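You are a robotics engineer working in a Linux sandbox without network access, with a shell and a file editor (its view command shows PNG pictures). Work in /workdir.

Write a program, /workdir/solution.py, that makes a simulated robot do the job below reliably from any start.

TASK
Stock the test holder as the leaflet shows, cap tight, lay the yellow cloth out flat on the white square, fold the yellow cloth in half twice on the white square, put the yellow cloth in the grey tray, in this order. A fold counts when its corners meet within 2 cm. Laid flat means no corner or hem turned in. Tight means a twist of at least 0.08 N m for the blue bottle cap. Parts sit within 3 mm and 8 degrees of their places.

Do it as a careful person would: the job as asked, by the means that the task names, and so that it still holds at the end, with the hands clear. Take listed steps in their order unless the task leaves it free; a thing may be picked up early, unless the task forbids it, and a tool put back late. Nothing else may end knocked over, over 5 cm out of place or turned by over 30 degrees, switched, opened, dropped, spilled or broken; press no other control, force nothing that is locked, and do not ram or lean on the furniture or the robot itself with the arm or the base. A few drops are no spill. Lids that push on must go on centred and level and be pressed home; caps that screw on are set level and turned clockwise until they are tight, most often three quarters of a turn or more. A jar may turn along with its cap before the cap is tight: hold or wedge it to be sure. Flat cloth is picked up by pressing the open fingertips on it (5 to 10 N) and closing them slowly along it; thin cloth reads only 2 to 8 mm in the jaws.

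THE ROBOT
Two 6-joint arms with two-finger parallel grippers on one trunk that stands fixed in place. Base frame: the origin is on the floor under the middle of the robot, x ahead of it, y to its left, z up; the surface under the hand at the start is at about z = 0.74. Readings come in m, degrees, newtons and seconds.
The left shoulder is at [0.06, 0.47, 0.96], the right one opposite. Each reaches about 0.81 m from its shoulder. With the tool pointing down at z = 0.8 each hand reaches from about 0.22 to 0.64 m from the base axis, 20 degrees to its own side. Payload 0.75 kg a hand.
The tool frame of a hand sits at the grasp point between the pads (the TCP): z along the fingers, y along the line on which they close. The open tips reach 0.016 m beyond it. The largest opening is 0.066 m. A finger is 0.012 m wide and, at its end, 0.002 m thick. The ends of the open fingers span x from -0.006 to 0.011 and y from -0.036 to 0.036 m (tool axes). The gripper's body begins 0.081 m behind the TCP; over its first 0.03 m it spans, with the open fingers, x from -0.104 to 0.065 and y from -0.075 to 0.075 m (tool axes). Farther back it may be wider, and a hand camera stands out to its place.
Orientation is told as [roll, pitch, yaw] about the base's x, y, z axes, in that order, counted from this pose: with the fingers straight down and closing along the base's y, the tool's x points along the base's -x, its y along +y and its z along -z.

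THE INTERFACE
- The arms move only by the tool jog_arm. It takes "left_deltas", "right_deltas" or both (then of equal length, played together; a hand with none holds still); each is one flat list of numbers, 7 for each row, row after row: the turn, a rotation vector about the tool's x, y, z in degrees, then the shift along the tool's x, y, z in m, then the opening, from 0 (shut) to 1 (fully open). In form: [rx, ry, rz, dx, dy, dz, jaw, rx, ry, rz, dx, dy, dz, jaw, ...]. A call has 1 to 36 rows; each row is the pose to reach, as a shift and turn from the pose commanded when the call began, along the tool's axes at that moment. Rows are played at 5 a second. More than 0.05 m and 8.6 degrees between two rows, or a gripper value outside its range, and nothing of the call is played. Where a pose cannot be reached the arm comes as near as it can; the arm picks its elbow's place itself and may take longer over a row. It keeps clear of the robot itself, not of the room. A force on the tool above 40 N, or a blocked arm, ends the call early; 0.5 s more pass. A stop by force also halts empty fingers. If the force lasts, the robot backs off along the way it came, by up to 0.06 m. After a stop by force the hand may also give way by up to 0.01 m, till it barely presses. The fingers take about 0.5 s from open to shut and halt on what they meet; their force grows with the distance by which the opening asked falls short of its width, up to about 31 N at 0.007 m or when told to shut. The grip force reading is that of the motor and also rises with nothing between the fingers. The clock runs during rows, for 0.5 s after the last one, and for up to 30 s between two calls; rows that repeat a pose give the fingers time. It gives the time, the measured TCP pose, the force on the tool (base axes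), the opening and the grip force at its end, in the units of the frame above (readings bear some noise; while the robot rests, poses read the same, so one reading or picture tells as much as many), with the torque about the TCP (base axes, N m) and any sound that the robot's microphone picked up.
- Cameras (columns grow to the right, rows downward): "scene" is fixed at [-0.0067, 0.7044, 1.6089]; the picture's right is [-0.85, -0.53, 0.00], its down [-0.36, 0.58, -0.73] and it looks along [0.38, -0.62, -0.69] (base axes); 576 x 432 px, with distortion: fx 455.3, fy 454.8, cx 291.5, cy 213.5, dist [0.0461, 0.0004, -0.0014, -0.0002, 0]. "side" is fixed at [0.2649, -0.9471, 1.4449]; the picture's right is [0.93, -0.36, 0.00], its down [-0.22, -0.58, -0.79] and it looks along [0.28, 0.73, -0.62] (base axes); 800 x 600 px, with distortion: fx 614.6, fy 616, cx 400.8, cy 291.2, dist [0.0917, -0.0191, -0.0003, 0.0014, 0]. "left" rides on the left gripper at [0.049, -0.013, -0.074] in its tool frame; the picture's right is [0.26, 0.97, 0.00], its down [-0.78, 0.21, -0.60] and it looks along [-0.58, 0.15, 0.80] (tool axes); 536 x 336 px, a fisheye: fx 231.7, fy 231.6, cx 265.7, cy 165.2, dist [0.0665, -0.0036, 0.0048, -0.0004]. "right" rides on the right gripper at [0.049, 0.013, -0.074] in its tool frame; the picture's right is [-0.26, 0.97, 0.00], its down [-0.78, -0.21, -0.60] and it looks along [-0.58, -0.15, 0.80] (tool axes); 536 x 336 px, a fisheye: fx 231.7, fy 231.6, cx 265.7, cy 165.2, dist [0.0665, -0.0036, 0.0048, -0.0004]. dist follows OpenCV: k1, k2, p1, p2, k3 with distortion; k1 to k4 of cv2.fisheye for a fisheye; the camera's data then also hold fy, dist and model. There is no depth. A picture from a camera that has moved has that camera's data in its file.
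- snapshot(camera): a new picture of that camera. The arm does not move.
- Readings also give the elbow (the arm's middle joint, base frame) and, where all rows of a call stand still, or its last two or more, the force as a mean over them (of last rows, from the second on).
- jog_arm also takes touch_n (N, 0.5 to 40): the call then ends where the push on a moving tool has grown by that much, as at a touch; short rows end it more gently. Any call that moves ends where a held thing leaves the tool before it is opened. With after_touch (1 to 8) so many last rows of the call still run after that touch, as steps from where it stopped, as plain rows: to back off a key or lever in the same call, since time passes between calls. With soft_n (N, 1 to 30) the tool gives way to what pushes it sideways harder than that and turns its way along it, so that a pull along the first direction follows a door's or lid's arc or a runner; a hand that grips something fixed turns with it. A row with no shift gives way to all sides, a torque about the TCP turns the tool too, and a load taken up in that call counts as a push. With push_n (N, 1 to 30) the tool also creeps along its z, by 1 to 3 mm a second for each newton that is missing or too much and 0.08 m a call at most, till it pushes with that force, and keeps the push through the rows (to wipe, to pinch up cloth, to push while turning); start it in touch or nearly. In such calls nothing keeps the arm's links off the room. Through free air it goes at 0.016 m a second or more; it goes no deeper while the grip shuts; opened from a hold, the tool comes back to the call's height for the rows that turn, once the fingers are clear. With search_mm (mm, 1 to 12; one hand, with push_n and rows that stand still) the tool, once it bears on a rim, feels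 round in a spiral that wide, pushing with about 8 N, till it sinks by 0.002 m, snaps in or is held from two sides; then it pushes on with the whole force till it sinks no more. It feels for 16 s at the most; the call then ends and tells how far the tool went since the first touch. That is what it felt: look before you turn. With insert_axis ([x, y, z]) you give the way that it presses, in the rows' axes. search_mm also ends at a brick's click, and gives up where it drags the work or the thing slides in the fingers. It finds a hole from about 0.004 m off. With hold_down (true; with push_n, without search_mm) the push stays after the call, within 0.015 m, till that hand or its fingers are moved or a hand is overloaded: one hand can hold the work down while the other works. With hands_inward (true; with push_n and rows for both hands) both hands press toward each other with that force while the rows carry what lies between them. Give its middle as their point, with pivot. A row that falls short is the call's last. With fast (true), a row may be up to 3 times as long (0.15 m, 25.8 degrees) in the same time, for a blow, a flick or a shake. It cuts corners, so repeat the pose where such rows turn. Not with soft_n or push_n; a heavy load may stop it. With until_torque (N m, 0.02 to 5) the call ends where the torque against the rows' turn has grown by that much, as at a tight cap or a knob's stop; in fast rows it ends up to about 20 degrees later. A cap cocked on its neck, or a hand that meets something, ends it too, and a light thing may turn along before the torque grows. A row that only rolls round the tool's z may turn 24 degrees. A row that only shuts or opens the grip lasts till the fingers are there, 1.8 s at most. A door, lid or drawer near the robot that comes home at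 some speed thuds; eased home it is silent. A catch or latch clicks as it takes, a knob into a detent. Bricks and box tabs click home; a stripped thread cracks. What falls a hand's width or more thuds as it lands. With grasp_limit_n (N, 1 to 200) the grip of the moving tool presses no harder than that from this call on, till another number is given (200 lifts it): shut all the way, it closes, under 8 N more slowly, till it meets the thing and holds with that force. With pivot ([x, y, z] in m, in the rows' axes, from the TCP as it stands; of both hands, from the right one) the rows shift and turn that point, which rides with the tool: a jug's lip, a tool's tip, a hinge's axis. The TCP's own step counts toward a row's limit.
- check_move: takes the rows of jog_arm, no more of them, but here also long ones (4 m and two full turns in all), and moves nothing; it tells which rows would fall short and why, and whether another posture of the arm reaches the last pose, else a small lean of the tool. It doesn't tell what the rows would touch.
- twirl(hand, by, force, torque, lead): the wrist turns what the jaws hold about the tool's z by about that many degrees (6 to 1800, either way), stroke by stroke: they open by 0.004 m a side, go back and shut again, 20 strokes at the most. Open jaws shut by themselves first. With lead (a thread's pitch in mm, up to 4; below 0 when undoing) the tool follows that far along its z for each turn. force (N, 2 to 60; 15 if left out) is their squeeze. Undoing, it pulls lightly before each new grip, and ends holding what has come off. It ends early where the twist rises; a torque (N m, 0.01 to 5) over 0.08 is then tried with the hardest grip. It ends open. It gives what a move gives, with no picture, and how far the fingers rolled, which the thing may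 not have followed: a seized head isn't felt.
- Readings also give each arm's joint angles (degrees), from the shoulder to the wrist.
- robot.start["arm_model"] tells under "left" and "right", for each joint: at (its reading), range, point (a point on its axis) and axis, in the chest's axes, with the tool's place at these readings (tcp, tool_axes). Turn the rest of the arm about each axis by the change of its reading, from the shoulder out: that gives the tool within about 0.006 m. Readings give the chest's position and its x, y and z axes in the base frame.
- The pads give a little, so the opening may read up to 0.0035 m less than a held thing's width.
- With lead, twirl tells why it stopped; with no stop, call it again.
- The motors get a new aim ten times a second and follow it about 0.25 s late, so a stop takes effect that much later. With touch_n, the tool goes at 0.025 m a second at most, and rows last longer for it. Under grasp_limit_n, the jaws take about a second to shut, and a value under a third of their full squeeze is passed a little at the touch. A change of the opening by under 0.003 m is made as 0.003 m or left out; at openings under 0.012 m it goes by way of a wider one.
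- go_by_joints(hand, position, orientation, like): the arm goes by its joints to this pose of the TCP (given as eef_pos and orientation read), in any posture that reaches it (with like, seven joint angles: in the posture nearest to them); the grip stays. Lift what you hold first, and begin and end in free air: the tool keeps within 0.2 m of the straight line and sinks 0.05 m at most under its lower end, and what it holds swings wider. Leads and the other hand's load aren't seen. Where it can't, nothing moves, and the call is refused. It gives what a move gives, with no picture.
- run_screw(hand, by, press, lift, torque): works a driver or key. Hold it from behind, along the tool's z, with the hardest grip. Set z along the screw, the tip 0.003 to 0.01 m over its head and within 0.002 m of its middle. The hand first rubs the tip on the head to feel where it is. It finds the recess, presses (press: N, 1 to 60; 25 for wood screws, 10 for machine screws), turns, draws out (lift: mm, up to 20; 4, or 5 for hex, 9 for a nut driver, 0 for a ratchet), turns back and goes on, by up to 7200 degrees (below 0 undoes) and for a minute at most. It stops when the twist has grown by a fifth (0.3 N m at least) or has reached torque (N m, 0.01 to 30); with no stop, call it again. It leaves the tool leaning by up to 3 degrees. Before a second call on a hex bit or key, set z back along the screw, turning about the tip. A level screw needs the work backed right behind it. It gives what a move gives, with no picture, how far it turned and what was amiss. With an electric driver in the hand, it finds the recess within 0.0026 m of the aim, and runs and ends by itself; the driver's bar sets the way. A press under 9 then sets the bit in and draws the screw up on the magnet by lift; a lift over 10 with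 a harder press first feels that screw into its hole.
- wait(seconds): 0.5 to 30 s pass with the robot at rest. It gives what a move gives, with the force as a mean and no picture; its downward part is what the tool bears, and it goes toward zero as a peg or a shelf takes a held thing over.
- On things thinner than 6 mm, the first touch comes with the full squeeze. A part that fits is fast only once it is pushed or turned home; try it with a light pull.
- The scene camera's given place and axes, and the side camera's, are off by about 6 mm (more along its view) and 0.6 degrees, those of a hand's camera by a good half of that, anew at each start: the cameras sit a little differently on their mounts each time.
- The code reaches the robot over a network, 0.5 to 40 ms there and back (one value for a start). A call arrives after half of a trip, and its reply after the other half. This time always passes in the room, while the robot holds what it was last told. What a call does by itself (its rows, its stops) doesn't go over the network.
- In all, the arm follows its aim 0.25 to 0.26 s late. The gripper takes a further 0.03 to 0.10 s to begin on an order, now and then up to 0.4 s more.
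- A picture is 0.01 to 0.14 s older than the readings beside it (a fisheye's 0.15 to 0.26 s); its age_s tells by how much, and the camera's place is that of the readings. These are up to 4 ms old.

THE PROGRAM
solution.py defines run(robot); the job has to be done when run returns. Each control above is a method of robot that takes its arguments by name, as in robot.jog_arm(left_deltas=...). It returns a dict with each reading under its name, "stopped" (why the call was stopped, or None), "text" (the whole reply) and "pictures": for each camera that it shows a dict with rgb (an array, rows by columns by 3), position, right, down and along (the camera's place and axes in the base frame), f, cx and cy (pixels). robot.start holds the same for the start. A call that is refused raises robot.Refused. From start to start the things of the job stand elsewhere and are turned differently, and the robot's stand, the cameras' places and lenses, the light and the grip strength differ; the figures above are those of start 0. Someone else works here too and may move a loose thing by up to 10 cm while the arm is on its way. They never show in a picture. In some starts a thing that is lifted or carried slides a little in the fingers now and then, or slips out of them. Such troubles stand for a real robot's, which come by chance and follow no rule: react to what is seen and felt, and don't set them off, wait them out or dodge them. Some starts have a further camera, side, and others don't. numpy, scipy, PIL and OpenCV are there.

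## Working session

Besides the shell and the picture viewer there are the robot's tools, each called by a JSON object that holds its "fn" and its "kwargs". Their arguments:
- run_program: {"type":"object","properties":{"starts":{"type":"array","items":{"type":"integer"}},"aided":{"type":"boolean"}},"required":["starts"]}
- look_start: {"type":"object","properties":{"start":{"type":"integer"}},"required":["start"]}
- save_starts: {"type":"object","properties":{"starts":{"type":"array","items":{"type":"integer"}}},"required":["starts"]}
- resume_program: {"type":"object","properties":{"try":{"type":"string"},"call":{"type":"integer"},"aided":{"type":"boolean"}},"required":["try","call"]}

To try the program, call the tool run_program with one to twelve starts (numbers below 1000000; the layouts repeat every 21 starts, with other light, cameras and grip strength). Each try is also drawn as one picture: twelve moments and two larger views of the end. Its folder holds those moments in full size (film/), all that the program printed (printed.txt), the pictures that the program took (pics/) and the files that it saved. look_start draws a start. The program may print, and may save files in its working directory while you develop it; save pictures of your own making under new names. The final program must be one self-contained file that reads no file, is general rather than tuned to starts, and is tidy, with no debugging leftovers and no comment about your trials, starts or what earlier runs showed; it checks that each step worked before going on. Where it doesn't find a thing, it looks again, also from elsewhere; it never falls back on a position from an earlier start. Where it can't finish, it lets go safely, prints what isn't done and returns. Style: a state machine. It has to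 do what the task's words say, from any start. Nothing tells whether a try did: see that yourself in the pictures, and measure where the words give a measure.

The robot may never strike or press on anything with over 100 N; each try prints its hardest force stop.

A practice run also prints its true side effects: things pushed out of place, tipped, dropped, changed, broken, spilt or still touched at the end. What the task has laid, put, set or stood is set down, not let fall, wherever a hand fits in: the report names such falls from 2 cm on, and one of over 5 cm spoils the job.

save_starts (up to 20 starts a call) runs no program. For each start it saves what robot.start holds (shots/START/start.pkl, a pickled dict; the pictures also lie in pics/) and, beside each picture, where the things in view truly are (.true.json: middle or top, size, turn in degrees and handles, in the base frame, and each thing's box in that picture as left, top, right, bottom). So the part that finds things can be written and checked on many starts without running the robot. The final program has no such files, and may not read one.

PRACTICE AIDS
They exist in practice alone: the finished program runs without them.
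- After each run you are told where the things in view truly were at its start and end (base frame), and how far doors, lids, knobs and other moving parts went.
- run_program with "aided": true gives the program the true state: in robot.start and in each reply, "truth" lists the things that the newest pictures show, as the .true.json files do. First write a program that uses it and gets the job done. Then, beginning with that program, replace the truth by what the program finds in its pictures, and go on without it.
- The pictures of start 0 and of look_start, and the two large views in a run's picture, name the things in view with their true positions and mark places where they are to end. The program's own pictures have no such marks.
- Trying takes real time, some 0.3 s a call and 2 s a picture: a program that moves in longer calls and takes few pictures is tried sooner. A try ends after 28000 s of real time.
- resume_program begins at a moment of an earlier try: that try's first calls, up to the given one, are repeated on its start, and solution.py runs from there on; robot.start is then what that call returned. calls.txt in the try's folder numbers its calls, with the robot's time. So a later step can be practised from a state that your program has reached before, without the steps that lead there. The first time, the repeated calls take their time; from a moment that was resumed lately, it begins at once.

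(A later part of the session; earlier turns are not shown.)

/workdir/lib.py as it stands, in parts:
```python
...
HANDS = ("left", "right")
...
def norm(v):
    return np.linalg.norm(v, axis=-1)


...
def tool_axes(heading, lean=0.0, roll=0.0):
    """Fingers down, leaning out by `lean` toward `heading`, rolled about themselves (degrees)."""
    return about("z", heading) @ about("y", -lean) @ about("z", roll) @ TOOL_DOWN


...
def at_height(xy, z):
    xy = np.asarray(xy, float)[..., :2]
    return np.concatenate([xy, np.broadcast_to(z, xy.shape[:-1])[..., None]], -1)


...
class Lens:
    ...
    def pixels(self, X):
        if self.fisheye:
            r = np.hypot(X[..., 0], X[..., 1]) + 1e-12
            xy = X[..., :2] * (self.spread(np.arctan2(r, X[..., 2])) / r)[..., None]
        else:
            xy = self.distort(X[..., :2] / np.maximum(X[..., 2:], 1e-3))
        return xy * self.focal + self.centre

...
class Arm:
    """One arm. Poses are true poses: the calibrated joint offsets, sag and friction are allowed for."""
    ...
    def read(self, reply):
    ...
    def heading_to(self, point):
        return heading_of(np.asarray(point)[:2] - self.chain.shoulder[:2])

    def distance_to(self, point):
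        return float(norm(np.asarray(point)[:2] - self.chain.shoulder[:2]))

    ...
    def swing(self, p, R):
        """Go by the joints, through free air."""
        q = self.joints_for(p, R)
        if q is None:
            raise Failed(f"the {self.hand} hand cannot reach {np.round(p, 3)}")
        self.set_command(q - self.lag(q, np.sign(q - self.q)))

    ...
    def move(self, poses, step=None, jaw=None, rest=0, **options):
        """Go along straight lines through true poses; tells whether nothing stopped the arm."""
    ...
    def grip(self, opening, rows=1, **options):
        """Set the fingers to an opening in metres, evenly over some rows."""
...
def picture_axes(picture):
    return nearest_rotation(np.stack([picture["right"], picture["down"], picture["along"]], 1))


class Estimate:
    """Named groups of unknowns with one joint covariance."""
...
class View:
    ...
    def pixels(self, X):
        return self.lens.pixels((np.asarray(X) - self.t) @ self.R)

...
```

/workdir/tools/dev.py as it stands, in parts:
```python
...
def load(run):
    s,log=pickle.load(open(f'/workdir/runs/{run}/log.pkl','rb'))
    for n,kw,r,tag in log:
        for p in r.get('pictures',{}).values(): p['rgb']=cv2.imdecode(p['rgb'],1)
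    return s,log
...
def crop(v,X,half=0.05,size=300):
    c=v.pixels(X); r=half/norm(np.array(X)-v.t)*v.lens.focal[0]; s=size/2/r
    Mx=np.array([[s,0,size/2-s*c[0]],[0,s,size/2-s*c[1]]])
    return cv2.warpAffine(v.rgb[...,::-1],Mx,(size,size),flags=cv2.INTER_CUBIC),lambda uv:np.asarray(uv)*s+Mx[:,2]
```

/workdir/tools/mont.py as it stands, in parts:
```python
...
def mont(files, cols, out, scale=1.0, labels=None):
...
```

```bash
cd /workdir && cat src/b_arm.py src/c_views.py
```

```text
# ---------------------------------------------------------------- arms

class Chain:
    """The kinematics of one arm, as its motors tell them."""

    USED = [0, 1, 3, 4, 5, 6]
    MASSES = np.array([0.79, 0.32, 0.41, 0.12, 0.6])

    def __init__(self, model, chest, chest_axes):
        self.zero = np.radians(np.array(model["at"])[self.USED])
        self.limits = np.radians(np.array(model["range"])[self.USED])
        self.points = np.array(model["point"])[self.USED] @ chest_axes + chest
        self.axes = unit(np.array(model["axis"])[self.USED] @ chest_axes)
        self.tcp = np.array(model["tcp"]) @ chest_axes + chest
        self.tool = nearest_rotation((np.array(model["tool_axes"]) @ chest_axes).T)
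        self.shoulder = self.points[1]

    def frames(self, q):
        R, t, axes, points = np.eye(3), np.zeros(3), np.empty((6, 3)), np.empty((6, 3))
        for j in range(6):
            axes[j], points[j] = R @ self.axes[j], R @ self.points[j] + t
            R = R @ rotation(self.axes[j] * (q[j] - self.zero[j]))
            t = points[j] - R @ self.points[j]
        return R @ self.tcp + t, R @ self.tool, axes, points

    def pose(self, q):
        return self.frames(q)[:2]

    def jacobian(self, q, point=None):
        p, _, axes, points = self.frames(q)
        return np.vstack([np.cross(axes, (p if point is None else point) - points).T, axes.T])

    def posture(self, p, R):
        """Joint angles with the elbow up and the wrist bent down that come near a pose."""
        wrist = p - R[:, 2] * norm(self.tcp - self.points[4])
        span = wrist - self.shoulder
        upper, fore = self.points[2] - self.shoulder, self.points[4] - self.points[2]
        a, b, c = norm(upper), norm(fore), norm(span)
        if not abs(a - b) + 0.1 < c < a + b - 0.002:
            return None
        out = unit(at_height(upper + fore, 0.0))
        slope = lambda v: np.arctan2(v[2], v @ out)
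        upper_slope = np.arcsin(span[2] / c) + np.arccos((a * a + c * c - b * b) / (2 * a * c))
        fore_slope = np.arcsin(span[2] / c) - np.arccos((b * b + c * c - a * a) / (2 * b * c))
        q = self.zero.copy()
        q[0] += np.radians(wrap(heading_of(span) - heading_of(out))) * np.sign(self.axes[0, 2])
        q[1] += slope(upper) - upper_slope
        q[2] += slope(fore) - fore_slope - (slope(upper) - upper_slope)
        q[3:] = 0.0
        _, straight, axes, _ = self.frames(q)
        forward, across = straight[:, 2], axes[4]
        bend = np.cross(forward, R[:, 2])
        q[4] = np.arctan2(norm(bend), forward @ R[:, 2])
        q[3] = np.arctan2(np.cross(across, bend) @ axes[3], across @ bend)
        _, unrolled, axes, _ = self.frames(q)
        q[5] = np.arctan2(np.cross(unrolled[:, 0], R[:, 0]) @ axes[5], unrolled[:, 0] @ R[:, 0])
        return q

    def weight_torque(self, q):
        _, R, axes, points = self.frames(q)
        middles = np.vstack([(points[1:5] + points[2:6]) / 2, points[5] + R @ [-0.015, 0.0, 0.01]])
        return np.array([axes[j] @ np.cross(middles[j - 1:] - points[j], -9.81 * UP).T @ self.MASSES[j - 1:]
                         for j in (1, 2)])


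class Arm:
    """One arm. Poses are true poses: the calibrated joint offsets, sag and friction are allowed for."""

    STEP, STEP_DEGREES = 0.04, 7.0
    MAX_OPENING = 0.066

    def __init__(self, robot, hand):
        start = robot.start
        self.robot, self.hand = robot, hand
        self.chain = Chain(start["arm_model"][hand], np.array(start["chest position"]), np.array(start["chest axes"]))
        self.offsets = np.zeros(6)
        self.drift = np.zeros(6)
        self.jaw = 1.0
        self.command = None
        self.read(start)

    def read(self, reply):
        self.reply = reply
        self.q = np.radians(np.array(reply[self.hand + "_joint angles"])[Chain.USED])
        self.read_pose = np.array(reply[self.hand + "_eef_pos"]), from_angles(reply[self.hand + "_orientation"])
        self.opening = reply[self.hand + "_opening"]
        self.force = np.array(reply.get(self.hand + "_mean force", reply[self.hand + "_wrist_force"]))
        p, R = self.chain.pose(self.q)
        weights = np.array([1, 1, 1, 0.15, 0.15, 0.15])
        J = self.chain.jacobian(self.q) * weights[:, None]
        miss = np.r_[self.read_pose[0] - p, turn_of(self.read_pose[1] @ R.T)] * weights
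        self.q = self.q + np.linalg.solve(J.T @ J + 0.15 ** 2 * np.eye(6), J.T @ miss)

    @property
    def pose(self):
        return self.chain.pose(self.q + self.offsets)

    def joints_for(self, p, R, margin=3.0):
        """Motor angles for a true pose, or None where it is out of reach."""
        q = self.chain.posture(np.asarray(p, float), R)
        if q is None:
            return None
        q = q - self.offsets
        room = np.minimum(q - self.chain.limits[:, 0], self.chain.limits[:, 1] - q)
        bent = q[4] > np.radians(10) and abs(q[3]) < np.radians(120) and q[2] > np.radians(14)
        return q if bent and room.min() > np.radians(margin) else None

    def heading_to(self, point):
        return heading_of(np.asarray(point)[:2] - self.chain.shoulder[:2])

    def distance_to(self, point):
        return float(norm(np.asarray(point)[:2] - self.chain.shoulder[:2]))

    def lag(self, q, direction):
        """How far the joints rest from their command after moving in a direction (-1 to 1 for each)."""
        shoulder, elbow = self.chain.weight_torque(q)
        sag = np.array([0.0, 0.171 * shoulder, 0.163 * elbow, 0.0, 0.03, 0.0])
        friction = np.array([0.26, 0.101 * abs(shoulder), 0.40, 0.10, 0.08, 0.32])
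        return np.radians(sag - friction * direction) + self.drift

    def commands_for(self, path):
        """Joint commands that lead along a path of motor angles."""
        commands, before = [], self.q
        direction = np.zeros(6)
        if self.command is not None:
            middle = self.lag(self.q, 0)
            direction = np.clip((self.q - self.command - middle) / (self.lag(self.q, 1) - middle), -1, 1)
        for q in path:
            direction = np.clip(direction + (q - before) / np.radians(0.06), -1, 1)
            commands.append(q - self.lag(q, direction))
            before = q
        return commands

    def swing(self, p, R):
        """Go by the joints, through free air."""
        q = self.joints_for(p, R)
        if q is None:
            raise Failed(f"the {self.hand} hand cannot reach {np.round(p, 3)}")
        self.set_command(q - self.lag(q, np.sign(q - self.q)))

    def set_command(self, command):
        p, R = self.chain.pose(command)
        like = np.insert(np.degrees(command), 2, 0.0)
        try:
            reply = self.robot.go_by_joints(hand=self.hand, position=p.tolist(), orientation=to_angles(R).tolist(),
                                            like=like.tolist())
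        except self.robot.Refused as refusal:
            raise Failed(f"the {self.hand} arm finds no way ({refusal})")
        self.read(reply)
        self.command = None if reply["stopped"] else command

    def rows_for(self, commands, jaws):
        p0, R0 = self.chain.pose(self.command)
        rows = []
        for command, jaw in zip(commands, jaws):
            p, R = self.chain.pose(command)
            rows += [*np.degrees(turn_of(R0.T @ R)), *(R0.T @ (p - p0)), jaw]
        return [float(v) for v in rows]

    def fill_in(self, commands):
        """Add commands between those that lie farther apart than a row may go."""
        filled, before = [], self.command
        for command in commands:
            (p0, R0), (p1, R1) = self.chain.pose(before), self.chain.pose(command)
            count = int(np.ceil(max(norm(p1 - p0) / 0.047, np.degrees(norm(turn_of(R0.T @ R1))) / 8.2, 1e-6)))
            filled += [before + (command - before) * (k + 1) / count for k in range(count)]
            before = command
        return filled

    def take_stock(self):
        """Make the commanded pose known again after a call that left it open."""
        if self.command is None:
            self.set_command(self.q - self.lag(self.q, 0))
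        if self.command is None:
            raise Failed(f"the {self.hand} arm is blocked")

    def play(self, commands, jaw=None, **options):
        self.take_stock()
        commands = self.fill_in(commands)
        goal = self.jaw if jaw is None else jaw
        jaws = np.linspace(self.jaw, goal, len(commands) + 1)[1:]
        for k in range(0, len(commands), 36):
            rows = self.rows_for(commands[k:k + 36], jaws[k:k + 36])
            self.read(self.robot.jog_arm(**{self.hand + "_deltas": rows}, **options))
            self.command, self.jaw = commands[k:k + 36][-1], float(jaws[k:k + 36][-1])
            if self.reply["stopped"] or "push_n" in options:
                self.command = None
                return not self.reply["stopped"]
        return True

    def path_through(self, poses, step=None, start=None):
        """Motor angles along straight lines through true poses, or None where one is out of reach."""
        path, (p0, R0) = [], start or self.pose
        for p1, R1 in poses:
            turn = turn_of(R1 @ R0.T)
            count = int(np.ceil(max(norm(p1 - p0) / (step or self.STEP), np.degrees(norm(turn)) / self.STEP_DEGREES, 1e-6)))
            for s in np.arange(1, count + 1) / count:
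                path.append(self.joints_for(p0 + (p1 - p0) * s, rotation(turn * s) @ R0, margin=0.5))
            p0, R0 = p1, R1
        if any(q is None for q in path) or np.abs(np.diff([path[0]] + path, axis=0)).max() > 0.6:
            return None
        return path

    def move(self, poses, step=None, jaw=None, rest=0, **options):
        """Go along straight lines through true poses; tells whether nothing stopped the arm."""
        self.take_stock()
        path = self.path_through(poses, step)
        if path is None:
            raise Failed(f"the {self.hand} hand has no straight way to {np.round(poses[-1][0], 3)}")
        commands = self.commands_for(path)
        return self.play(commands + commands[-1:] * rest, jaw, **options)

    def grip(self, opening, rows=1, **options):
        """Set the fingers to an opening in metres, evenly over some rows."""
        rest = [0.0] * 6
        jaws = np.linspace(self.jaw, np.clip(opening / self.MAX_OPENING, 0, 1), rows + 1)[1:]
        self.read(self.robot.jog_arm(**{self.hand + "_deltas": [v for jaw in jaws for v in rest + [float(jaw)]]}, **options))
        self.jaw = float(jaws[-1])
        if self.reply["stopped"] or "push_n" in options:
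            self.command = None

    def pause(self, seconds=0.5):
        self.read(self.robot.wait(seconds=seconds))


# ---------------------------------------------------------------- cameras and their calibration

def picture_axes(picture):
    return nearest_rotation(np.stack([picture["right"], picture["down"], picture["along"]], 1))


class Estimate:
    """Named groups of unknowns with one joint covariance."""

    def __init__(self):
        self.x, self.cov, self.slots = np.zeros(0), np.zeros((0, 0)), {}

    def add(self, name, values, sigmas):
        if name not in self.slots:
            self.slots[name] = np.arange(len(values)) + len(self.x)
            self.x, self.cov = np.r_[self.x, values], np.pad(self.cov, (0, len(values)))
        slot = self.slots[name]
        self.x[slot], self.cov[slot], self.cov[:, slot] = values, 0.0, 0.0
        self.cov[slot, slot] = np.square(sigmas)

    def __getitem__(self, name):
        return self.x[self.slots[name]]

    def __contains__(self, name):
        return name in self.slots


class View:
    """A picture, and where its camera truly stood according to the estimate."""

    def __init__(self, name, picture, estimate, arm=None, mount=None):
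        self.name, self.estimate, self.arm, self.mount = name, estimate, arm, mount
        self.rgb = np.ascontiguousarray(picture["rgb"])
        self.lens = Lens(picture)
        self.told = picture_axes(picture), np.array(picture["position"], float)
        self.slip = np.zeros(6)
        if arm:
            self.opening = arm.opening
            R = self.told[0] @ mount[0].T
            q = arm.chain.posture(self.told[1] - R @ mount[1], R)
            self.q = (q + arm.q) / 2 if q is not None and np.abs(q - arm.q).max() < 0.006 else arm.q.copy()
        self.locate()

    def locate(self):
        """Work out the camera's pose and how it depends on the estimate (turn first, then shift)."""
        estimate = self.estimate
        own = estimate[self.name + " camera"]
        self.gain = np.zeros((6, len(estimate.x)))
        self.play = np.diag(np.square([2e-4] * 3 + [1e-4] * 3))
        if self.arm:
            q = self.q + estimate[self.name + " joints"]
            p, axes = self.arm.chain.pose(q)
            R, t = axes @ rotation(own[:3]) @ self.mount[0], p + axes @ (self.mount[1] + own[3:])
            J = self.arm.chain.jacobian(q, t)[[3, 4, 5, 0, 1, 2]]
            self.gain[:, estimate.slots[self.name + " joints"]] = J
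            self.play += J @ J.T * np.radians(0.04) ** 2
        else:
            axes = np.eye(3)
            R, t = rotation(own[:3]) @ self.told[0], self.told[1] + own[3:]
        self.gain[:, estimate.slots[self.name + " camera"]] = np.kron(np.eye(2), axes)
        self.R, self.t = rotation(self.slip[:3]) @ R, t + self.slip[3:]
        if self.arm:
            axes = self.R @ (rotation(own[:3]) @ self.mount[0]).T
            self.tool = self.t - axes @ (self.mount[1] + own[3:]), axes

    def pixels(self, X):
        return self.lens.pixels((np.asarray(X) - self.t) @ self.R)

    def rays(self, uv):
        return self.lens.directions(uv) @ self.R.T

    def on_plane(self, uv, z):
        d = self.rays(uv)
        return self.t + d * ((z - self.t[2]) / np.minimum(d[..., 2], -0.02))[..., None]


def spot_features(view, mask):
    points, descriptors = cv2.SIFT_create(1200, contrastThreshold=0.012).detectAndCompute(
        cv2.cvtColor(view.rgb, cv2.COLOR_RGB2GRAY), mask.astype(np.uint8))
    if len(points) < 3:
        return np.tile(UP, (3, 1)), np.zeros((3, 128), np.float32)
    uv = np.array([point.pt for point in points]) - 0.25
    return view.lens.directions(uv), np.sqrt(descriptors / descriptors.sum(1, keepdims=True))


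def pair_features(first, second):
    """Mutually nearest descriptors of two pictures, and how clearly each pair stands out."""
    likeness = first[1] @ second[1].T
    rows, best = np.arange(len(likeness)), likeness.argmax(1)
    mutual = likeness.argmax(0)[best] == rows
    top = likeness[rows, best]
    likeness[rows, best] = -1
    ratio = np.sqrt(np.maximum(1 - top, 0) / np.maximum(1 - likeness.max(1), 1e-6))
    keep = mutual & (ratio < 0.9)
    return rows[keep], best[keep], ratio[keep]


def chain_features(views, features, pairs, slack, clearness):
    """Join the pairs that agree with the cameras' poses into tracks: (track, view, direction) for each sighting."""
    first = np.cumsum([0] + [len(f[0]) for f in features])
    links = [np.zeros((0, 2), int)]
    for (i, j), (a, b, ratio) in pairs.items():
        ray_a, ray_b = features[i][0][a], features[j][0][b]
        plane = unit(np.cross(views[j].t - views[i].t, ray_a @ views[i].R.T))
        good = (ratio < clearness) & (np.abs(np.sum(plane * (ray_b @ views[j].R.T), 1)) < slack)
        good &= (ray_a[:, 2] > 0.3) & (ray_b[:, 2] > 0.3)
        if slack > 0.02 and good.sum() >= 10:
            _, agree = cv2.findEssentialMat(ray_a[good, :2] / ray_a[good, 2:], ray_b[good, :2] / ray_b[good, 2:],
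                                            np.eye(3), cv2.RANSAC, 0.99, 0.004, 300)
            good[good] = False if agree is None else agree[:, 0] > 0
        if good.sum() >= (10 if slack > 0.02 else 4):
            links.append(np.stack([first[i] + a[good], first[j] + b[good]], 1))
    links = np.vstack(links)
    graph = sparse.coo_matrix((np.ones(len(links)), links.T), shape=(first[-1],) * 2)
    track = sparse.csgraph.connected_components(graph, directed=False)[1]
    view = np.repeat(np.arange(len(views)), np.diff(first))
    seen = np.zeros((track.max() + 1, len(views)), int)
    np.add.at(seen, (track, view), 1)
    keep = ((seen.max(1) == 1) & (seen.sum(1) >= 2))[track]
    return np.unique(track[keep], return_inverse=True)[1], view[keep], np.vstack([f[0] for f in features])[keep]


def adjust_bundle(estimate, prior, views, track, seen_by, directions, tolerance):
    """Fit the estimate to tracks of features. Returns how many sightings agree in each view."""
    def sightings():
        R, t = np.array([v.R for v in views]), np.array([v.t for v in views])
        return np.einsum("nij,nj->ni", R[seen_by], directions), t[seen_by]

    def per_track(values):
        total = np.zeros((track.max() + 1,) + values.shape[1:])
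        np.add.at(total, track, values)
        return total

    if len(track) < 50:
        return np.zeros(len(views), int)
    rays, origins = sightings()
    across = np.eye(3) - rays[:, :, None] * rays[:, None, :]
    A = per_track(across) + 1e-9 * np.eye(3)
    points = np.linalg.solve(A, per_track(across @ origins[:, :, None]))[..., 0]
    usable = (np.linalg.eigvalsh(A)[:, 0] > 0.01) & (np.abs(points - [0.65, 0.0, 0.88]) < [0.45, 1.1, 0.22]).all(1)
    keep = usable[track]
    if keep.sum() < 50:
        return np.zeros(len(views), int)
    track, seen_by, directions = np.unique(track[keep], return_inverse=True)[1], seen_by[keep], directions[keep]
    points, count, n = points[usable], len(views), len(estimate.x)
    focal, information = views[0].lens.focal[0], np.linalg.inv(prior[1])
    for step in range(16):
        rays, origins = sightings()
        distance = norm(points[track] - origins)[:, None]
        u = (points[track] - origins) / distance
        miss = (u - rays) * focal
        weight = 1 / (1 + (norm(miss) / max(0.5, tolerance * 0.7 ** step)) ** 2) / 0.45 ** 2
        by_point = (np.eye(3) - u[:, :, None] * u[:, None, :]) / distance[:, :, None] * focal
        by_pose = np.concatenate([skew(rays) * focal, -by_point], 2)
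        point_t, pose_t = (J.transpose(0, 2, 1) * weight[:, None, None] for J in (by_point, by_pose))
        V = np.linalg.inv(per_track(point_t @ by_point) + 100 * np.eye(3))
        pull = per_track(point_t @ miss[:, :, None])
        W = np.zeros((len(points), count, 6, 3))
        W[track, seen_by] = pose_t @ by_point
        W = W.reshape(len(points), 6 * count, 3)
        WV = (W @ V).transpose(1, 0, 2).reshape(6 * count, -1)
        S, g = -WV @ W.transpose(1, 0, 2).reshape(6 * count, -1).T, -WV @ pull.ravel()
        P, b = np.zeros((n + 6 * count,) * 2), np.zeros(n + 6 * count)
        P[:n, :n], b[:n] = information, information @ (estimate.x - prior[0])
        for k, view in enumerate(views):
            mine, block, own = seen_by == k, slice(6 * k, 6 * k + 6), slice(n + 6 * k, n + 6 * k + 6)
            S[block, block] += (pose_t[mine] @ by_pose[mine]).sum(0)
            g[block] += (pose_t[mine] @ miss[mine, :, None]).sum(0)[:, 0]
            P[own, own] = np.linalg.inv(view.play)
            b[own] = P[own, own] @ view.slip
        M = np.hstack([np.vstack([v.gain for v in views]), np.eye(6 * count)])
        covariance = np.linalg.inv(M.T @ S @ M + P)
        change = -covariance @ (M.T @ g + b)
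        points = points - (V @ (pull + W.transpose(0, 2, 1) @ (M @ change)[:, None]))[..., 0]
        estimate.x, estimate.cov = estimate.x + change[:n], covariance[:n, :n]
        for k, view in enumerate(views):
            view.slip = view.slip + change[n + 6 * k:n + 6 * k + 6]
            view.locate()
    return np.bincount(seen_by[norm(miss) < 1.0], minlength=count)


def calibrate(estimate, views, masks):
    """Find the joint offsets and camera mounts from what the hand cameras' pictures have in common."""
    prior = estimate.x.copy(), estimate.cov.copy()
    features = [spot_features(view, mask) for view, mask in zip(views, masks)]
    pairs = {(i, j): pair_features(features[i], features[j])
             for i, j in itertools.combinations(range(len(views)), 2) if norm(views[i].t - views[j].t) < 0.5}
    for slack, clearness, tolerance in ((0.2, 0.8, 20.0), (0.012, 0.85, 3.0), (0.005, 0.9, 1.0)):
        agreeing = adjust_bundle(estimate, prior, views, *chain_features(views, features, pairs, slack, clearness), tolerance)
    return agreeing
```

```bash
cd /workdir && cat exp/rec.py exp/e1.py tools/build.py tools/dev.py tools/mont.py
```

```text
import pickle, traceback
np.set_printoptions(precision=3,suppress=True,linewidth=190)
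class Rec:
    """dev only: records all calls"""
    def __init__(s,robot):
        s._r=robot; s.start=robot.start; s.Refused=robot.Refused; s.log=[]; s.tag=''; s.truth=robot.start.get('truth')
    def __getattr__(s,name):
        f=getattr(s._r,name)
        def call(**kw):
            try: r=f(**kw)
            except s.Refused as e:
                s.log.append((name,kw,{'refused':str(e)},s.tag)); raise
            q=dict(r); q['pictures']={c:{k:(cv2.imencode('.png',v)[1] if k=='rgb' else v) for k,v in p.items()} for c,p in r.get('pictures',{}).items()}
            if name!='snapshot' and not q['pictures']: q.pop('truth',None)
            if r.get('truth'): s.truth=r['truth']
            s.log.append((name,kw,q,s.tag)); return r
        return call
    def save(s): pickle.dump((s.start,s.log),open('log.pkl','wb'))
def run(robot):
    rb=Rec(robot)
    try: main(rb)
    except Exception: traceback.print_exc(file=__import__('sys').stdout)
    finally: rb.save()
S={'right':[(0.42,-0.50,1.02,0,0,0),(0.54,-0.44,0.91,5,0,50),(0.60,-0.42,0.98,5,10,-40),(0.42,-0.30,0.94,-20,25,0),(0.56,-0.26,0.93,25,0,-70),(0.40,-0.33,0.96,65,25,-20),
 (0.34,-0.22,1.03,40,0,-20),(0.56,-0.18,1.0,30,10,10),(0.54,-0.10,0.95,35,15,140),(0.45,-0.02,0.92,50,15,-50)],
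 'left':[(0.40,0.38,1.03,-15,0,0),(0.52,0.30,0.92,-20,0,-60),(0.58,0.22,1.0,-25,10,30),(0.40,0.24,0.95,10,25,0),(0.36,0.16,1.03,-45,0,20),(0.42,0.26,0.95,-75,25,20),(0.53,0.10,0.96,-35,15,-140),(0.46,0.03,0.94,-48,15,45),(0.52,0.08,1.0,-40,15,0)]}
def main(rb):
    s=rb.start; A={h:Arm(rb,h) for h in HANDS}; E=Estimate(); M={}
    for h in HANDS:
        E.add(h+' joints',np.zeros(6),np.radians([.7,.7,.7,3,3,3])); E.add(h+' camera',np.zeros(6),[.005]*3+[.003]*3)
        p,R=A[h].pose; pc=s['pictures'][h]; M[h]=(R.T@picture_axes(pc),R.T@(pc['position']-p))
    def park(h):
        sg=1 if h=='left' else -1
        A[h].swing([0.3,0.62*sg,1.02],tool_axes(30*sg))
    def look(h):
        A[h].pause(0.5); return View(h,rb.snapshot(camera=h)['pictures'][h],E,A[h],M[h])
    park('left'); park('right'); rb.tag='fixed'
    for c in ('scene','side'): rb.snapshot(camera=c)
    V=[]; rb.tag='survey'
    for h in ('right','left'):
        for x,y,z,a,b,c in S[h]:
            A[h].swing([x,y,z],tool_axes(a,b,c)); V.append(look(h))
        park(h)
    masks={h:1-cv2.dilate((np.percentile([v.rgb.max(2) for v in V if v.name==h],75,axis=0)<75).astype(np.uint8),np.ones((7,7),np.uint8)) for h in HANDS}
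    t=time.process_time(); print(calibrate(E,V,[masks[v.name] for v in V]),time.process_time()-t)
    for h in HANDS: A[h].offsets=E[h+' joints']; print(np.degrees(A[h].offsets),E[h+' camera']*1e3)
    T=s['truth']; sq=[t for t in T if t['name']=='white square'][0]['top']
    a=A['right']; rb.tag='holder'
    H=np.array([sq[0]+0.095,sq[1]-0.53,0.76])
    for hd,ln,rl,d in ((0,0,0,0.09),(60,0,0,0.1),(-70,0,0,0.1),(150,0,0,0.1),(20,25,0,0.1),(0,-15,0,0.09)):
        R=tool_axes(hd,ln,rl); p=H-R@[0,0,d]; p[2]=max(p[2],0.86)
        try: a.swing(p,R); look('right')
        except Failed as e: print(e)
    rb.tag='parts'; cells=0
    for t in T:
        if t['name'] not in ('cleaner bottle','black loupe','orange brush','green test cell','blue bottle cap'): continue
        c=np.array(t['centre'])
        if a.distance_to(c)>0.64: continue
        cells+=t['name']=='green test cell'
        if cells>1 and t['name']=='green test cell': continue
        for dh,ln in ((0,10),(30,30)):
            R=tool_axes(a.heading_to(c)+dh,ln); p=c-R[:,2]*(0.85-c[2])/-R[2,2]
            try: a.move([(at_height(a.pose[0],0.89),a.pose[1]),(at_height(p,0.89),R),(p,R)]); look('right'); print((a.pose[0]-p)*1e3)
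            except Failed as e: print(e)
    rb.tag='fingers'
    for h in ('right','left'):
        a=A[h]; a.swing([0.45,sq[1]+(-0.15 if h=='right' else 0.02),0.93],tool_axes(a.heading_to([0.45,sq[1]])+(0 if h=='right' else 30),-15))
        for o in (0.066,0.05,0.034,0.02,0.0):
            a.grip(o); look(h)
        a.grip(0.066); park(h)
import sys,glob
parts=sorted(glob.glob('/workdir/src/[a-y]_*.py'))
txt=''.join(open(p).read() for p in parts)
open('/workdir/lib.py','w').write(txt)
if len(sys.argv)>1:
    txt+='\n'+''.join(open(a).read() for a in sys.argv[1:])
    compile(txt,'solution.py','exec')
    open('/workdir/solution.py','w').write(txt)
import sys,pickle,types; sys.path.insert(0,'/workdir'); sys.path.insert(0,'/workdir/tools')
from lib import *
from mont import mont
np.set_printoptions(precision=2,suppress=True,linewidth=190)
def base(s):
    rb=types.SimpleNamespace(start=s); A={h:Arm(rb,h) for h in HANDS}; E=Estimate(); M={}
    for h in HANDS:
        E.add(h+' joints',np.zeros(6),np.radians([.7,.7,.7,3,3,3])); E.add(h+' camera',np.zeros(6),[.005]*3+[.003]*3)
        p,R=A[h].pose; pc=s['pictures'][h]; M[h]=(R.T@picture_axes(pc),R.T@(pc['position']-p))
    return A,E,M
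def load(run):
    s,log=pickle.load(open(f'/workdir/runs/{run}/log.pkl','rb'))
    for n,kw,r,tag in log:
        for p in r.get('pictures',{}).values(): p['rgb']=cv2.imdecode(p['rgb'],1)
    return s,log
def views_of(s,log,A,E,M):
    V=[]
    for k,(n,kw,r,tag) in enumerate(log):
        if 't' in r:
            for a in A.values(): a.read(r)
        if n=='snapshot':
            c=kw['camera']
            if c in HANDS: v=View(c,r['pictures'][c],E,A[c],M[c])
            else:
                if c+' camera' not in E: E.add(c+' camera',np.zeros(6),[.008]*3+[.006]*3)
                v=View(c,r['pictures'][c],E)
            v.tag=tag; v.k=k+1; v.truth=r.get('truth'); V.append(v)
    for v in V: v.locate()
    return V
def crop(v,X,half=0.05,size=300):
    c=v.pixels(X); r=half/norm(np.array(X)-v.t)*v.lens.focal[0]; s=size/2/r
    Mx=np.array([[s,0,size/2-s*c[0]],[0,s,size/2-s*c[1]]])
    return cv2.warpAffine(v.rgb[...,::-1],Mx,(size,size),flags=cv2.INTER_CUBIC),lambda uv:np.asarray(uv)*s+Mx[:,2]
import sys, cv2, numpy as np
def mont(files, cols, out, scale=1.0, labels=None):
    ims=[cv2.imread(f) if isinstance(f,str) else f for f in files]
    ims=[cv2.resize(i,None,fx=scale,fy=scale,interpolation=cv2.INTER_AREA if scale<1 else cv2.INTER_CUBIC) for i in ims]
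    h=max(i.shape[0] for i in ims); w=max(i.shape[1] for i in ims)
    rows=(len(ims)+cols-1)//cols
    M=np.zeros((rows*h,cols*w,3),np.uint8)
    for k,i in enumerate(ims):
        r,c=divmod(k,cols); M[r*h:r*h+i.shape[0],c*w:c*w+i.shape[1]]=i
        lab=labels[k] if labels else (files[k].split('/')[-1][:-4] if isinstance(files[k],str) else str(k))
        cv2.putText(M,lab,(c*w+3,r*h+14),cv2.FONT_HERSHEY_SIMPLEX,0.45,(0,0,255),1)
    cv2.imwrite(out,M)
if __name__=='__main__':
    mont(sys.argv[4:],int(sys.argv[2]),sys.argv[1],float(sys.argv[3]))
```

View /workdir/start0/pics/000_side.png

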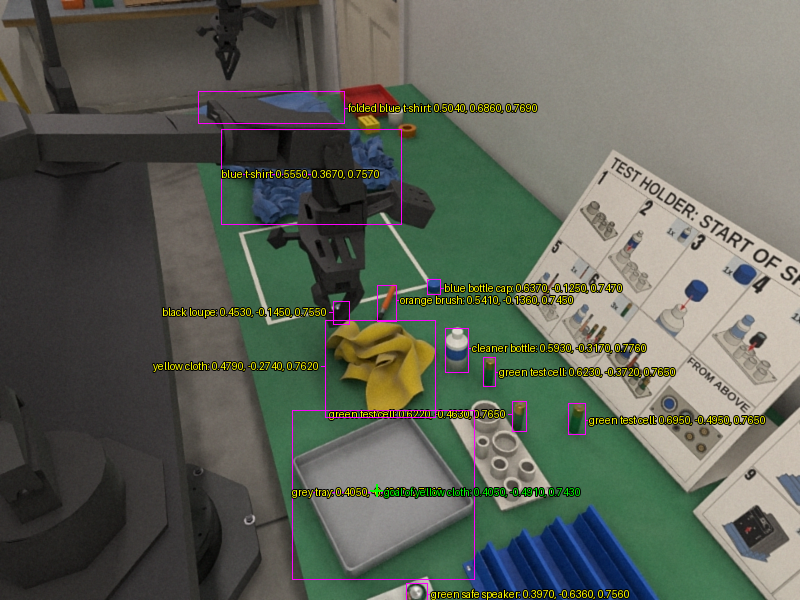

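View /workdir/start0/pics/000_scene.png

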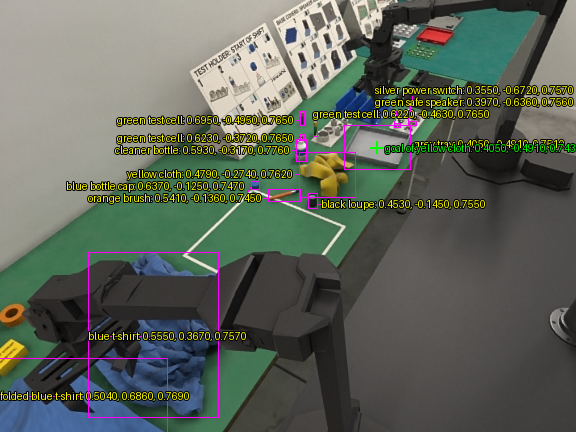

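```bash
cd /workdir && ls shots/0 shots/0/* runs/006_start3 runs/006_start3/film | head -60; cat shots/0/pics/*side.true.json | head -c 5000
```

```text
shots/0/start.pkl

runs/006_start3:
cal.pkl
calls.txt
film
film.png
log.pkl
pics
printed.txt
solution.py

runs/006_start3/film:
00_0s.png
01_11s.png
02_22s.png
03_29s.png
04_40s.png
05_51s.png
06_64s.png
07_77s.png
08_88s.png
09_93s.png
10_107s.png
11_118s.png

shots/0:
pics
start.pkl

shots/0/pics:
000_left.json
000_left.png
000_left.true.json
000_right.json
000_right.png
000_right.true.json
000_scene.json
000_scene.png
000_scene.true.json
000_side.json
000_side.png
000_side.true.json
{"time_s": 0.0, "things": [{"name": "cleaner bottle", "centre": [0.593, -0.317, 0.776], "size": [0.034, 0.034, 0.072], "yaw": -40.0, "tilt": 0, "foot_top_z": [0.74, 0.812], "box": [445, 328, 468, 372]}, {"name": "black loupe", "centre": [0.453, -0.145, 0.755], "size": [0.028, 0.028, 0.03], "yaw": -119.0, "tilt": 0, "foot_top_z": [0.74, 0.77], "box": [333, 301, 349, 324]}, {"name": "orange brush", "centre": [0.541, -0.136, 0.745], "size": [0.01, 0.01, 0.096], "yaw": 144.0, "tilt": 90, "foot_top_z": [0.739, 0.751], "box": [377, 285, 396, 321]}, {"name": "green test cell", "centre": [0.695, -0.495, 0.765], "size": [0.014, 0.014, 0.05], "yaw": -111.0, "tilt": 0, "foot_top_z": [0.74, 0.79], "box": [568, 403, 585, 434]}, {"name": "green test cell", "centre": [0.622, -0.463, 0.765], "size": [0.014, 0.014, 0.05], "yaw": 171.0, "tilt": 0, "foot_top_z": [0.74, 0.79], "box": [512, 401, 526, 431]}, {"name": "green test cell", "centre": [0.623, -0.372, 0.765], "size": [0.014, 0.014, 0.05], "yaw": 175.0, "tilt": 0, "foot_top_z": [0.74, 0.79], "box": [483, 357, 495, 386]}, {"name": "blue bottle cap", "centre": [0.637, -0.125, 0.747], "size": [0.025, 0.025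, 0.015], "yaw": -19.0, "tilt": 0, "foot_top_z": [0.74, 0.755], "box": [427, 279, 440, 294]}, {"name": "yellow cloth", "centre": [0.479, -0.274, 0.762], "corners": [[0.407, -0.209, 0.743], [0.429, -0.374, 0.742], [0.511, -0.369, 0.761], [0.553, -0.246, 0.744]], "top_z": 0.798, "own_corners": [[0.45, -0.193, 0.741], [0.409, -0.285, 0.741], [0.429, -0.374, 0.742], [0.56, -0.272, 0.741]], "lies_open": 0.3, "box": [325, 320, 435, 417]}, {"name": "white square", "top": [0.485, 0.04, 0.74], "size": [0.31, 0.31], "yaw": -90.0}, {"name": "grey tray", "top": [0.405, -0.491, 0.743], "size": [0.167, 0.167], "yaw": -81.0}, {"name": "folded blue t-shirt", "centre": [0.504, 0.686, 0.769], "size": [0.286, 0.372, 0.02], "yaw": -89.0, "tilt": 0, "foot_top_z": [0.76, 0.779], "box": [198, 91, 344, 123]}, {"name": "grey tray", "centre": [0.405, -0.491, 0.751], "size": [0.175, 0.175, 0.022], "yaw": -81.0, "tilt": 0, "foot_top_z": [0.74, 0.762], "box": [292, 410, 474, 579]}, {"name": "blue t-shirt", "centre": [0.555, 0.367, 0.757], "corners": [[0.338, 0.483, 0.749], [0.388, 0.192, 0.751], [0.717, 0.26, 0.761], [0.699, 0.513, 0.753]], "top_z": 0.799, "own_corners": [[0.4, 0.189, 0.767], [0.652, 0.311, 0.796], [0.694, 0.36, 0.799], [0.354, 0.491, 0.744]], "lies_open": 0.3, "neck": [0.637, 0.487, 0.757], "box": [221, 129, 401, 224]}, {"name": "silver power switch", "centre": [0.355, -0.636, 0.757], "size": [0.007, 0.027, 0.015], "yaw": -90.0, "tilt": 0, "foot_top_z": [0.75, 0.764]}, {"name": "green safe speaker", "centre": [0.397, -0.636, 0.756], "size": [0.023, 0.023, 0.006], "yaw": -90.0, "tilt": 0, "foot_top_z": [0.753, 0.759], "box": [406, 583, 427, 603]}, {"name": "silver power switch", "centre": [0.355, -0.672, 0.757], "size": [0.007, 0.027, 0.015], "yaw": -90.0, "tilt": 0, "foot_top_z": [0.75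, 0.764]}]}
```

```bash
cd /workdir && cat > /tmp/v.py <<'E'
import sys; sys.path.insert(0,'/workdir/tools')
from dev import *
ims=[]
for st in (21,3,26,7,31,37):
    s,A,E,M,V=pickle.load(open(f'runs/006_start{st}/cal.pkl','rb'))
    c=[t for t in s['truth'] if t['name']=='yellow cloth'][0]
    X=np.array(c['centre'])
    W=[v for v in V if v.tag=='survey']
    def sc(v):
        uv=v.pixels(X); return norm(uv-[268,100])/300+norm(v.t-X)*2
    W.sort(key=sc)
    for v in W[:1]+[v for v in V if v.name=='side']:
        im,f=crop(v,X,0.14,400)
        for k,p in enumerate(c['own_corners']): cv2.circle(im,tuple(int(a) for a in f(v.pixels(np.array(p)))),3,(0,0,255),-1)
        ims.append(im)
mont(ims,4,'view/a.png')
E
python3 /tmp/v.py
```

```text
(no output)
```

View /workdir/view/a.png

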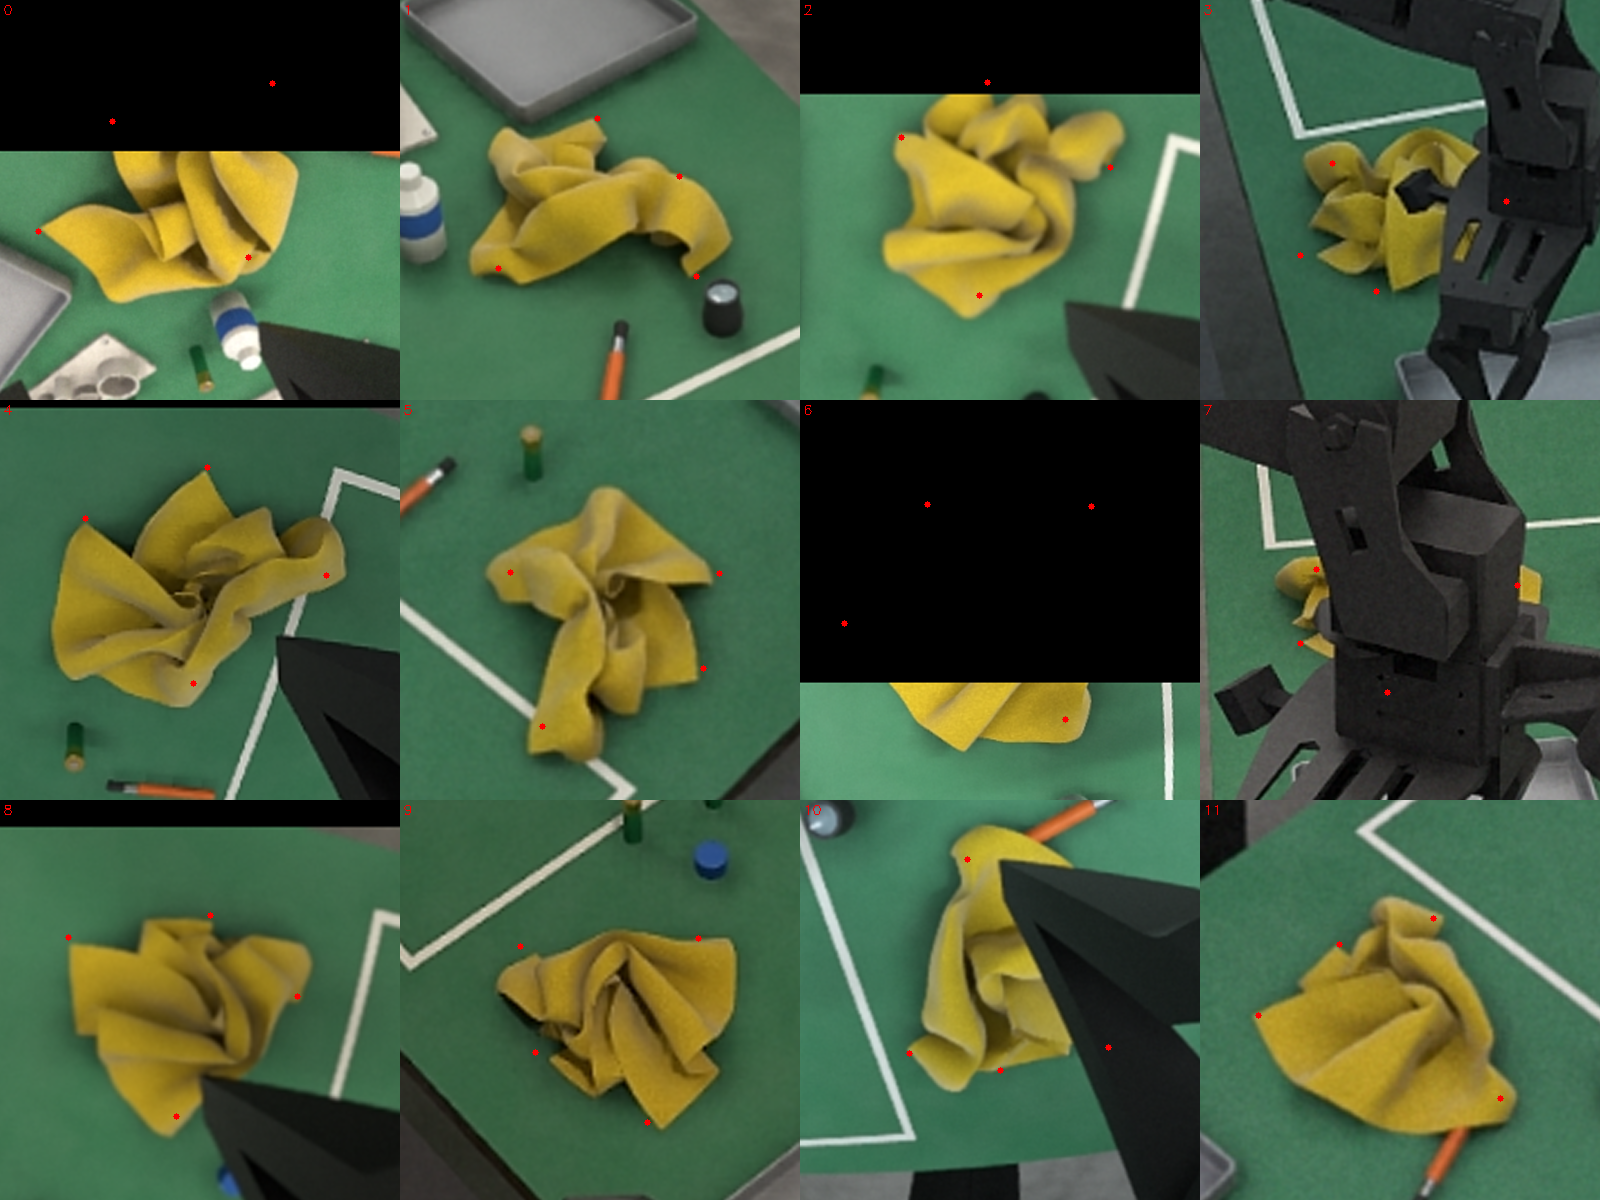

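```bash
cd /workdir && mkdir -p cal && python3 - <<'E'
import sys; sys.path.insert(0,'/workdir/tools')
from dev import *
for st in (21,3,26,7,31,37):
    s,A,E,M,V=pickle.load(open(f'runs/006_start{st}/cal.pkl','rb'))
    pickle.dump(dict(start={k:v for k,v in s.items()},x=E.x,cov=E.cov,slots=E.slots),open(f'cal/{st}.pkl','wb'))
    print(st,[(t['name'][:6],t.get('centre',t.get('top'))[:2]) for t in s['truth'] if t['name'] in ('white square','yellow cloth','cleaner bottle','black loupe','orange brush','green test cell','blue bottle cap')])
E
cat > exp/ses.py <<'E'
import os,re,sys,types
def session(rb):
    """dev: arms with cached calibration"""
    sys.stdout=open('out.txt','w',buffering=1)
    st=int(re.search(r'start(\d+)',os.getcwd()).group(1)); c=pickle.load(open(f'/workdir/cal/{st}.pkl','rb'))
    now=rb.start; rb.start=c['start']
    A={h:Arm(rb,h) for h in HANDS}; E=Estimate(); E.x,E.cov,E.slots=c['x'],c['cov'],c['slots']; M={}
    for h in HANDS:
        p,R=A[h].pose; pc=rb.start['pictures'][h]; M[h]=(R.T@picture_axes(pc),R.T@(pc['position']-p))
        A[h].offsets=E[h+' joints']
    r=rb.wait(seconds=0.5)
    for a in A.values(): a.read(r); a.jaw=float(np.clip(a.opening/0.066,0,1)) if a.reply[a.hand+'_gripper_force']<3 else 0.0
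    return st,A,E,M
def thing(rb,name): 
    r=[t for t in rb.truth if t['name']==name]
    return r[0] if r else None
def park(a):
    sg=1 if a.hand=='left' else -1
    a.swing([0.3,0.62*sg,1.02],tool_axes(30*sg))
def show(a,label=''):
    r=a.reply; p,R=a.pose
    print(label,'t',r['t'],'p',p*1e3,'F',a.force,'open',a.opening,'gf',r[a.hand+'_gripper_force'],'stop',r['stopped'])
E
cat > exp/e2.py <<'E'
def main(rb):
    st,A,E,M=session(rb); sq=np.array(thing(rb,'white square')['top'])
    for a in A.values(): park(a)
    def cloth(cams=('scene',)):
        for c in cams: rb.snapshot(camera=c)
        c=thing(rb,'yellow cloth'); print('  cloth',c and (c['lies_open'],c['top_z'],np.array(c['own_corners']).tolist())); return c
    c=cloth(); X=np.array(c['centre']); a=A['right'] if sq[1]<0.2 else A['left']
    if a.distance_to(X)>0.62: a=A['right']
    R=tool_axes(a.heading_to(X),8)
    a.swing(at_height(X,0.88),R); a.move([(at_height(X,0.77),R)],step=0.02); show(a,'down')
    a.grip(0.066,rows=3,push_n=6); show(a,'push'); print(a.reply['text'])
    a.grip(0.0,rows=8,push_n=6); show(a,'shut'); print(a.reply['text'])
    a.move([(at_height(X,1.08),R)],step=0.02); show(a,'up'); cloth(('side','scene',a.hand))
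    T=sq+[0,0.05,0] if a.hand=='left' else sq+[-0.03,-0.04,0]
    R=tool_axes(a.heading_to(T),25)
    a.move([(at_height(T,1.0),R)],step=0.02); show(a,'over'); cloth()
    a.move([(at_height(T,0.77),R)],step=0.02); show(a,'low'); cloth()
    a.grip(0.066,rows=2); a.move([(at_height(T,0.9),R)]); cloth((a.hand,)); park(a); cloth(('side','scene'))
E
python3 tools/build.py exp/rec.py exp/ses.py exp/e2.py
```

```text
21 [('cleane', [0.593, -0.317]), ('black ', [0.453, -0.145]), ('orange', [0.541, -0.136]), ('green ', [0.695, -0.495]), ('green ', [0.622, -0.463]), ('green ', [0.623, -0.372]), ('blue b', [0.637, -0.125]), ('yellow', [0.479, -0.274]), ('white ', [0.485, 0.04])]
3 [('cleane', [0.45, -0.081]), ('black ', [0.512, -0.114]), ('orange', [0.586, -0.102]), ('green ', [0.583, -0.276]), ('green ', [0.673, -0.412]), ('green ', [0.497, -0.253]), ('blue b', [0.584, -0.194]), ('yellow', [0.344, -0.179]), ('white ', [0.435, 0.09])]
26 [('cleane', [0.637, -0.376]), ('black ', [0.616, -0.499]), ('orange', [0.564, -0.127]), ('green ', [0.54, -0.357]), ('green ', [0.657, -0.323]), ('green ', [0.514, -0.209]), ('blue b', [0.66, -0.197]), ('yellow', [0.39, -0.141]), ('white ', [0.435, 0.09])]
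7 [('cleane', [0.535, 0.045]), ('black ', [0.648, -0.158]), ('orange', [0.615, 0.121]), ('green ', [0.562, -0.135]), ('green ', [0.616, -0.233]), ('green ', [0.492, -0.155]), ('blue b', [0.708, 0.201]), ('yellow', [0.37, 0.026]), ('white ', [0.435, 0.29])]
31 [('cleane', [0.61, -0.25]), ('black ', [0.549, -0.187]), ('orange', [0.633, -0.099]), ('green ', [0.476, 0.021]), ('green ', [0.476, -0.265]), ('green ', [0.542, 0.006]), ('blue b', [0.502, -0.037]), ('yellow', [0.363, -0.093]), ('white ', [0.435, 0.19])]
37 [('cleane', [0.605, 0.042]), ('black ', [0.566, -0.04]), ('orange', [0.526, -0.176]), ('green ', [0.636, -0.341]), ('green ', [0.668, -0.265]), ('green ', [0.605, -0.249]), ('blue b', [0.612, -0.21]), ('yellow', [0.423, -0.118]), ('white ', [0.435, 0.14])]
```

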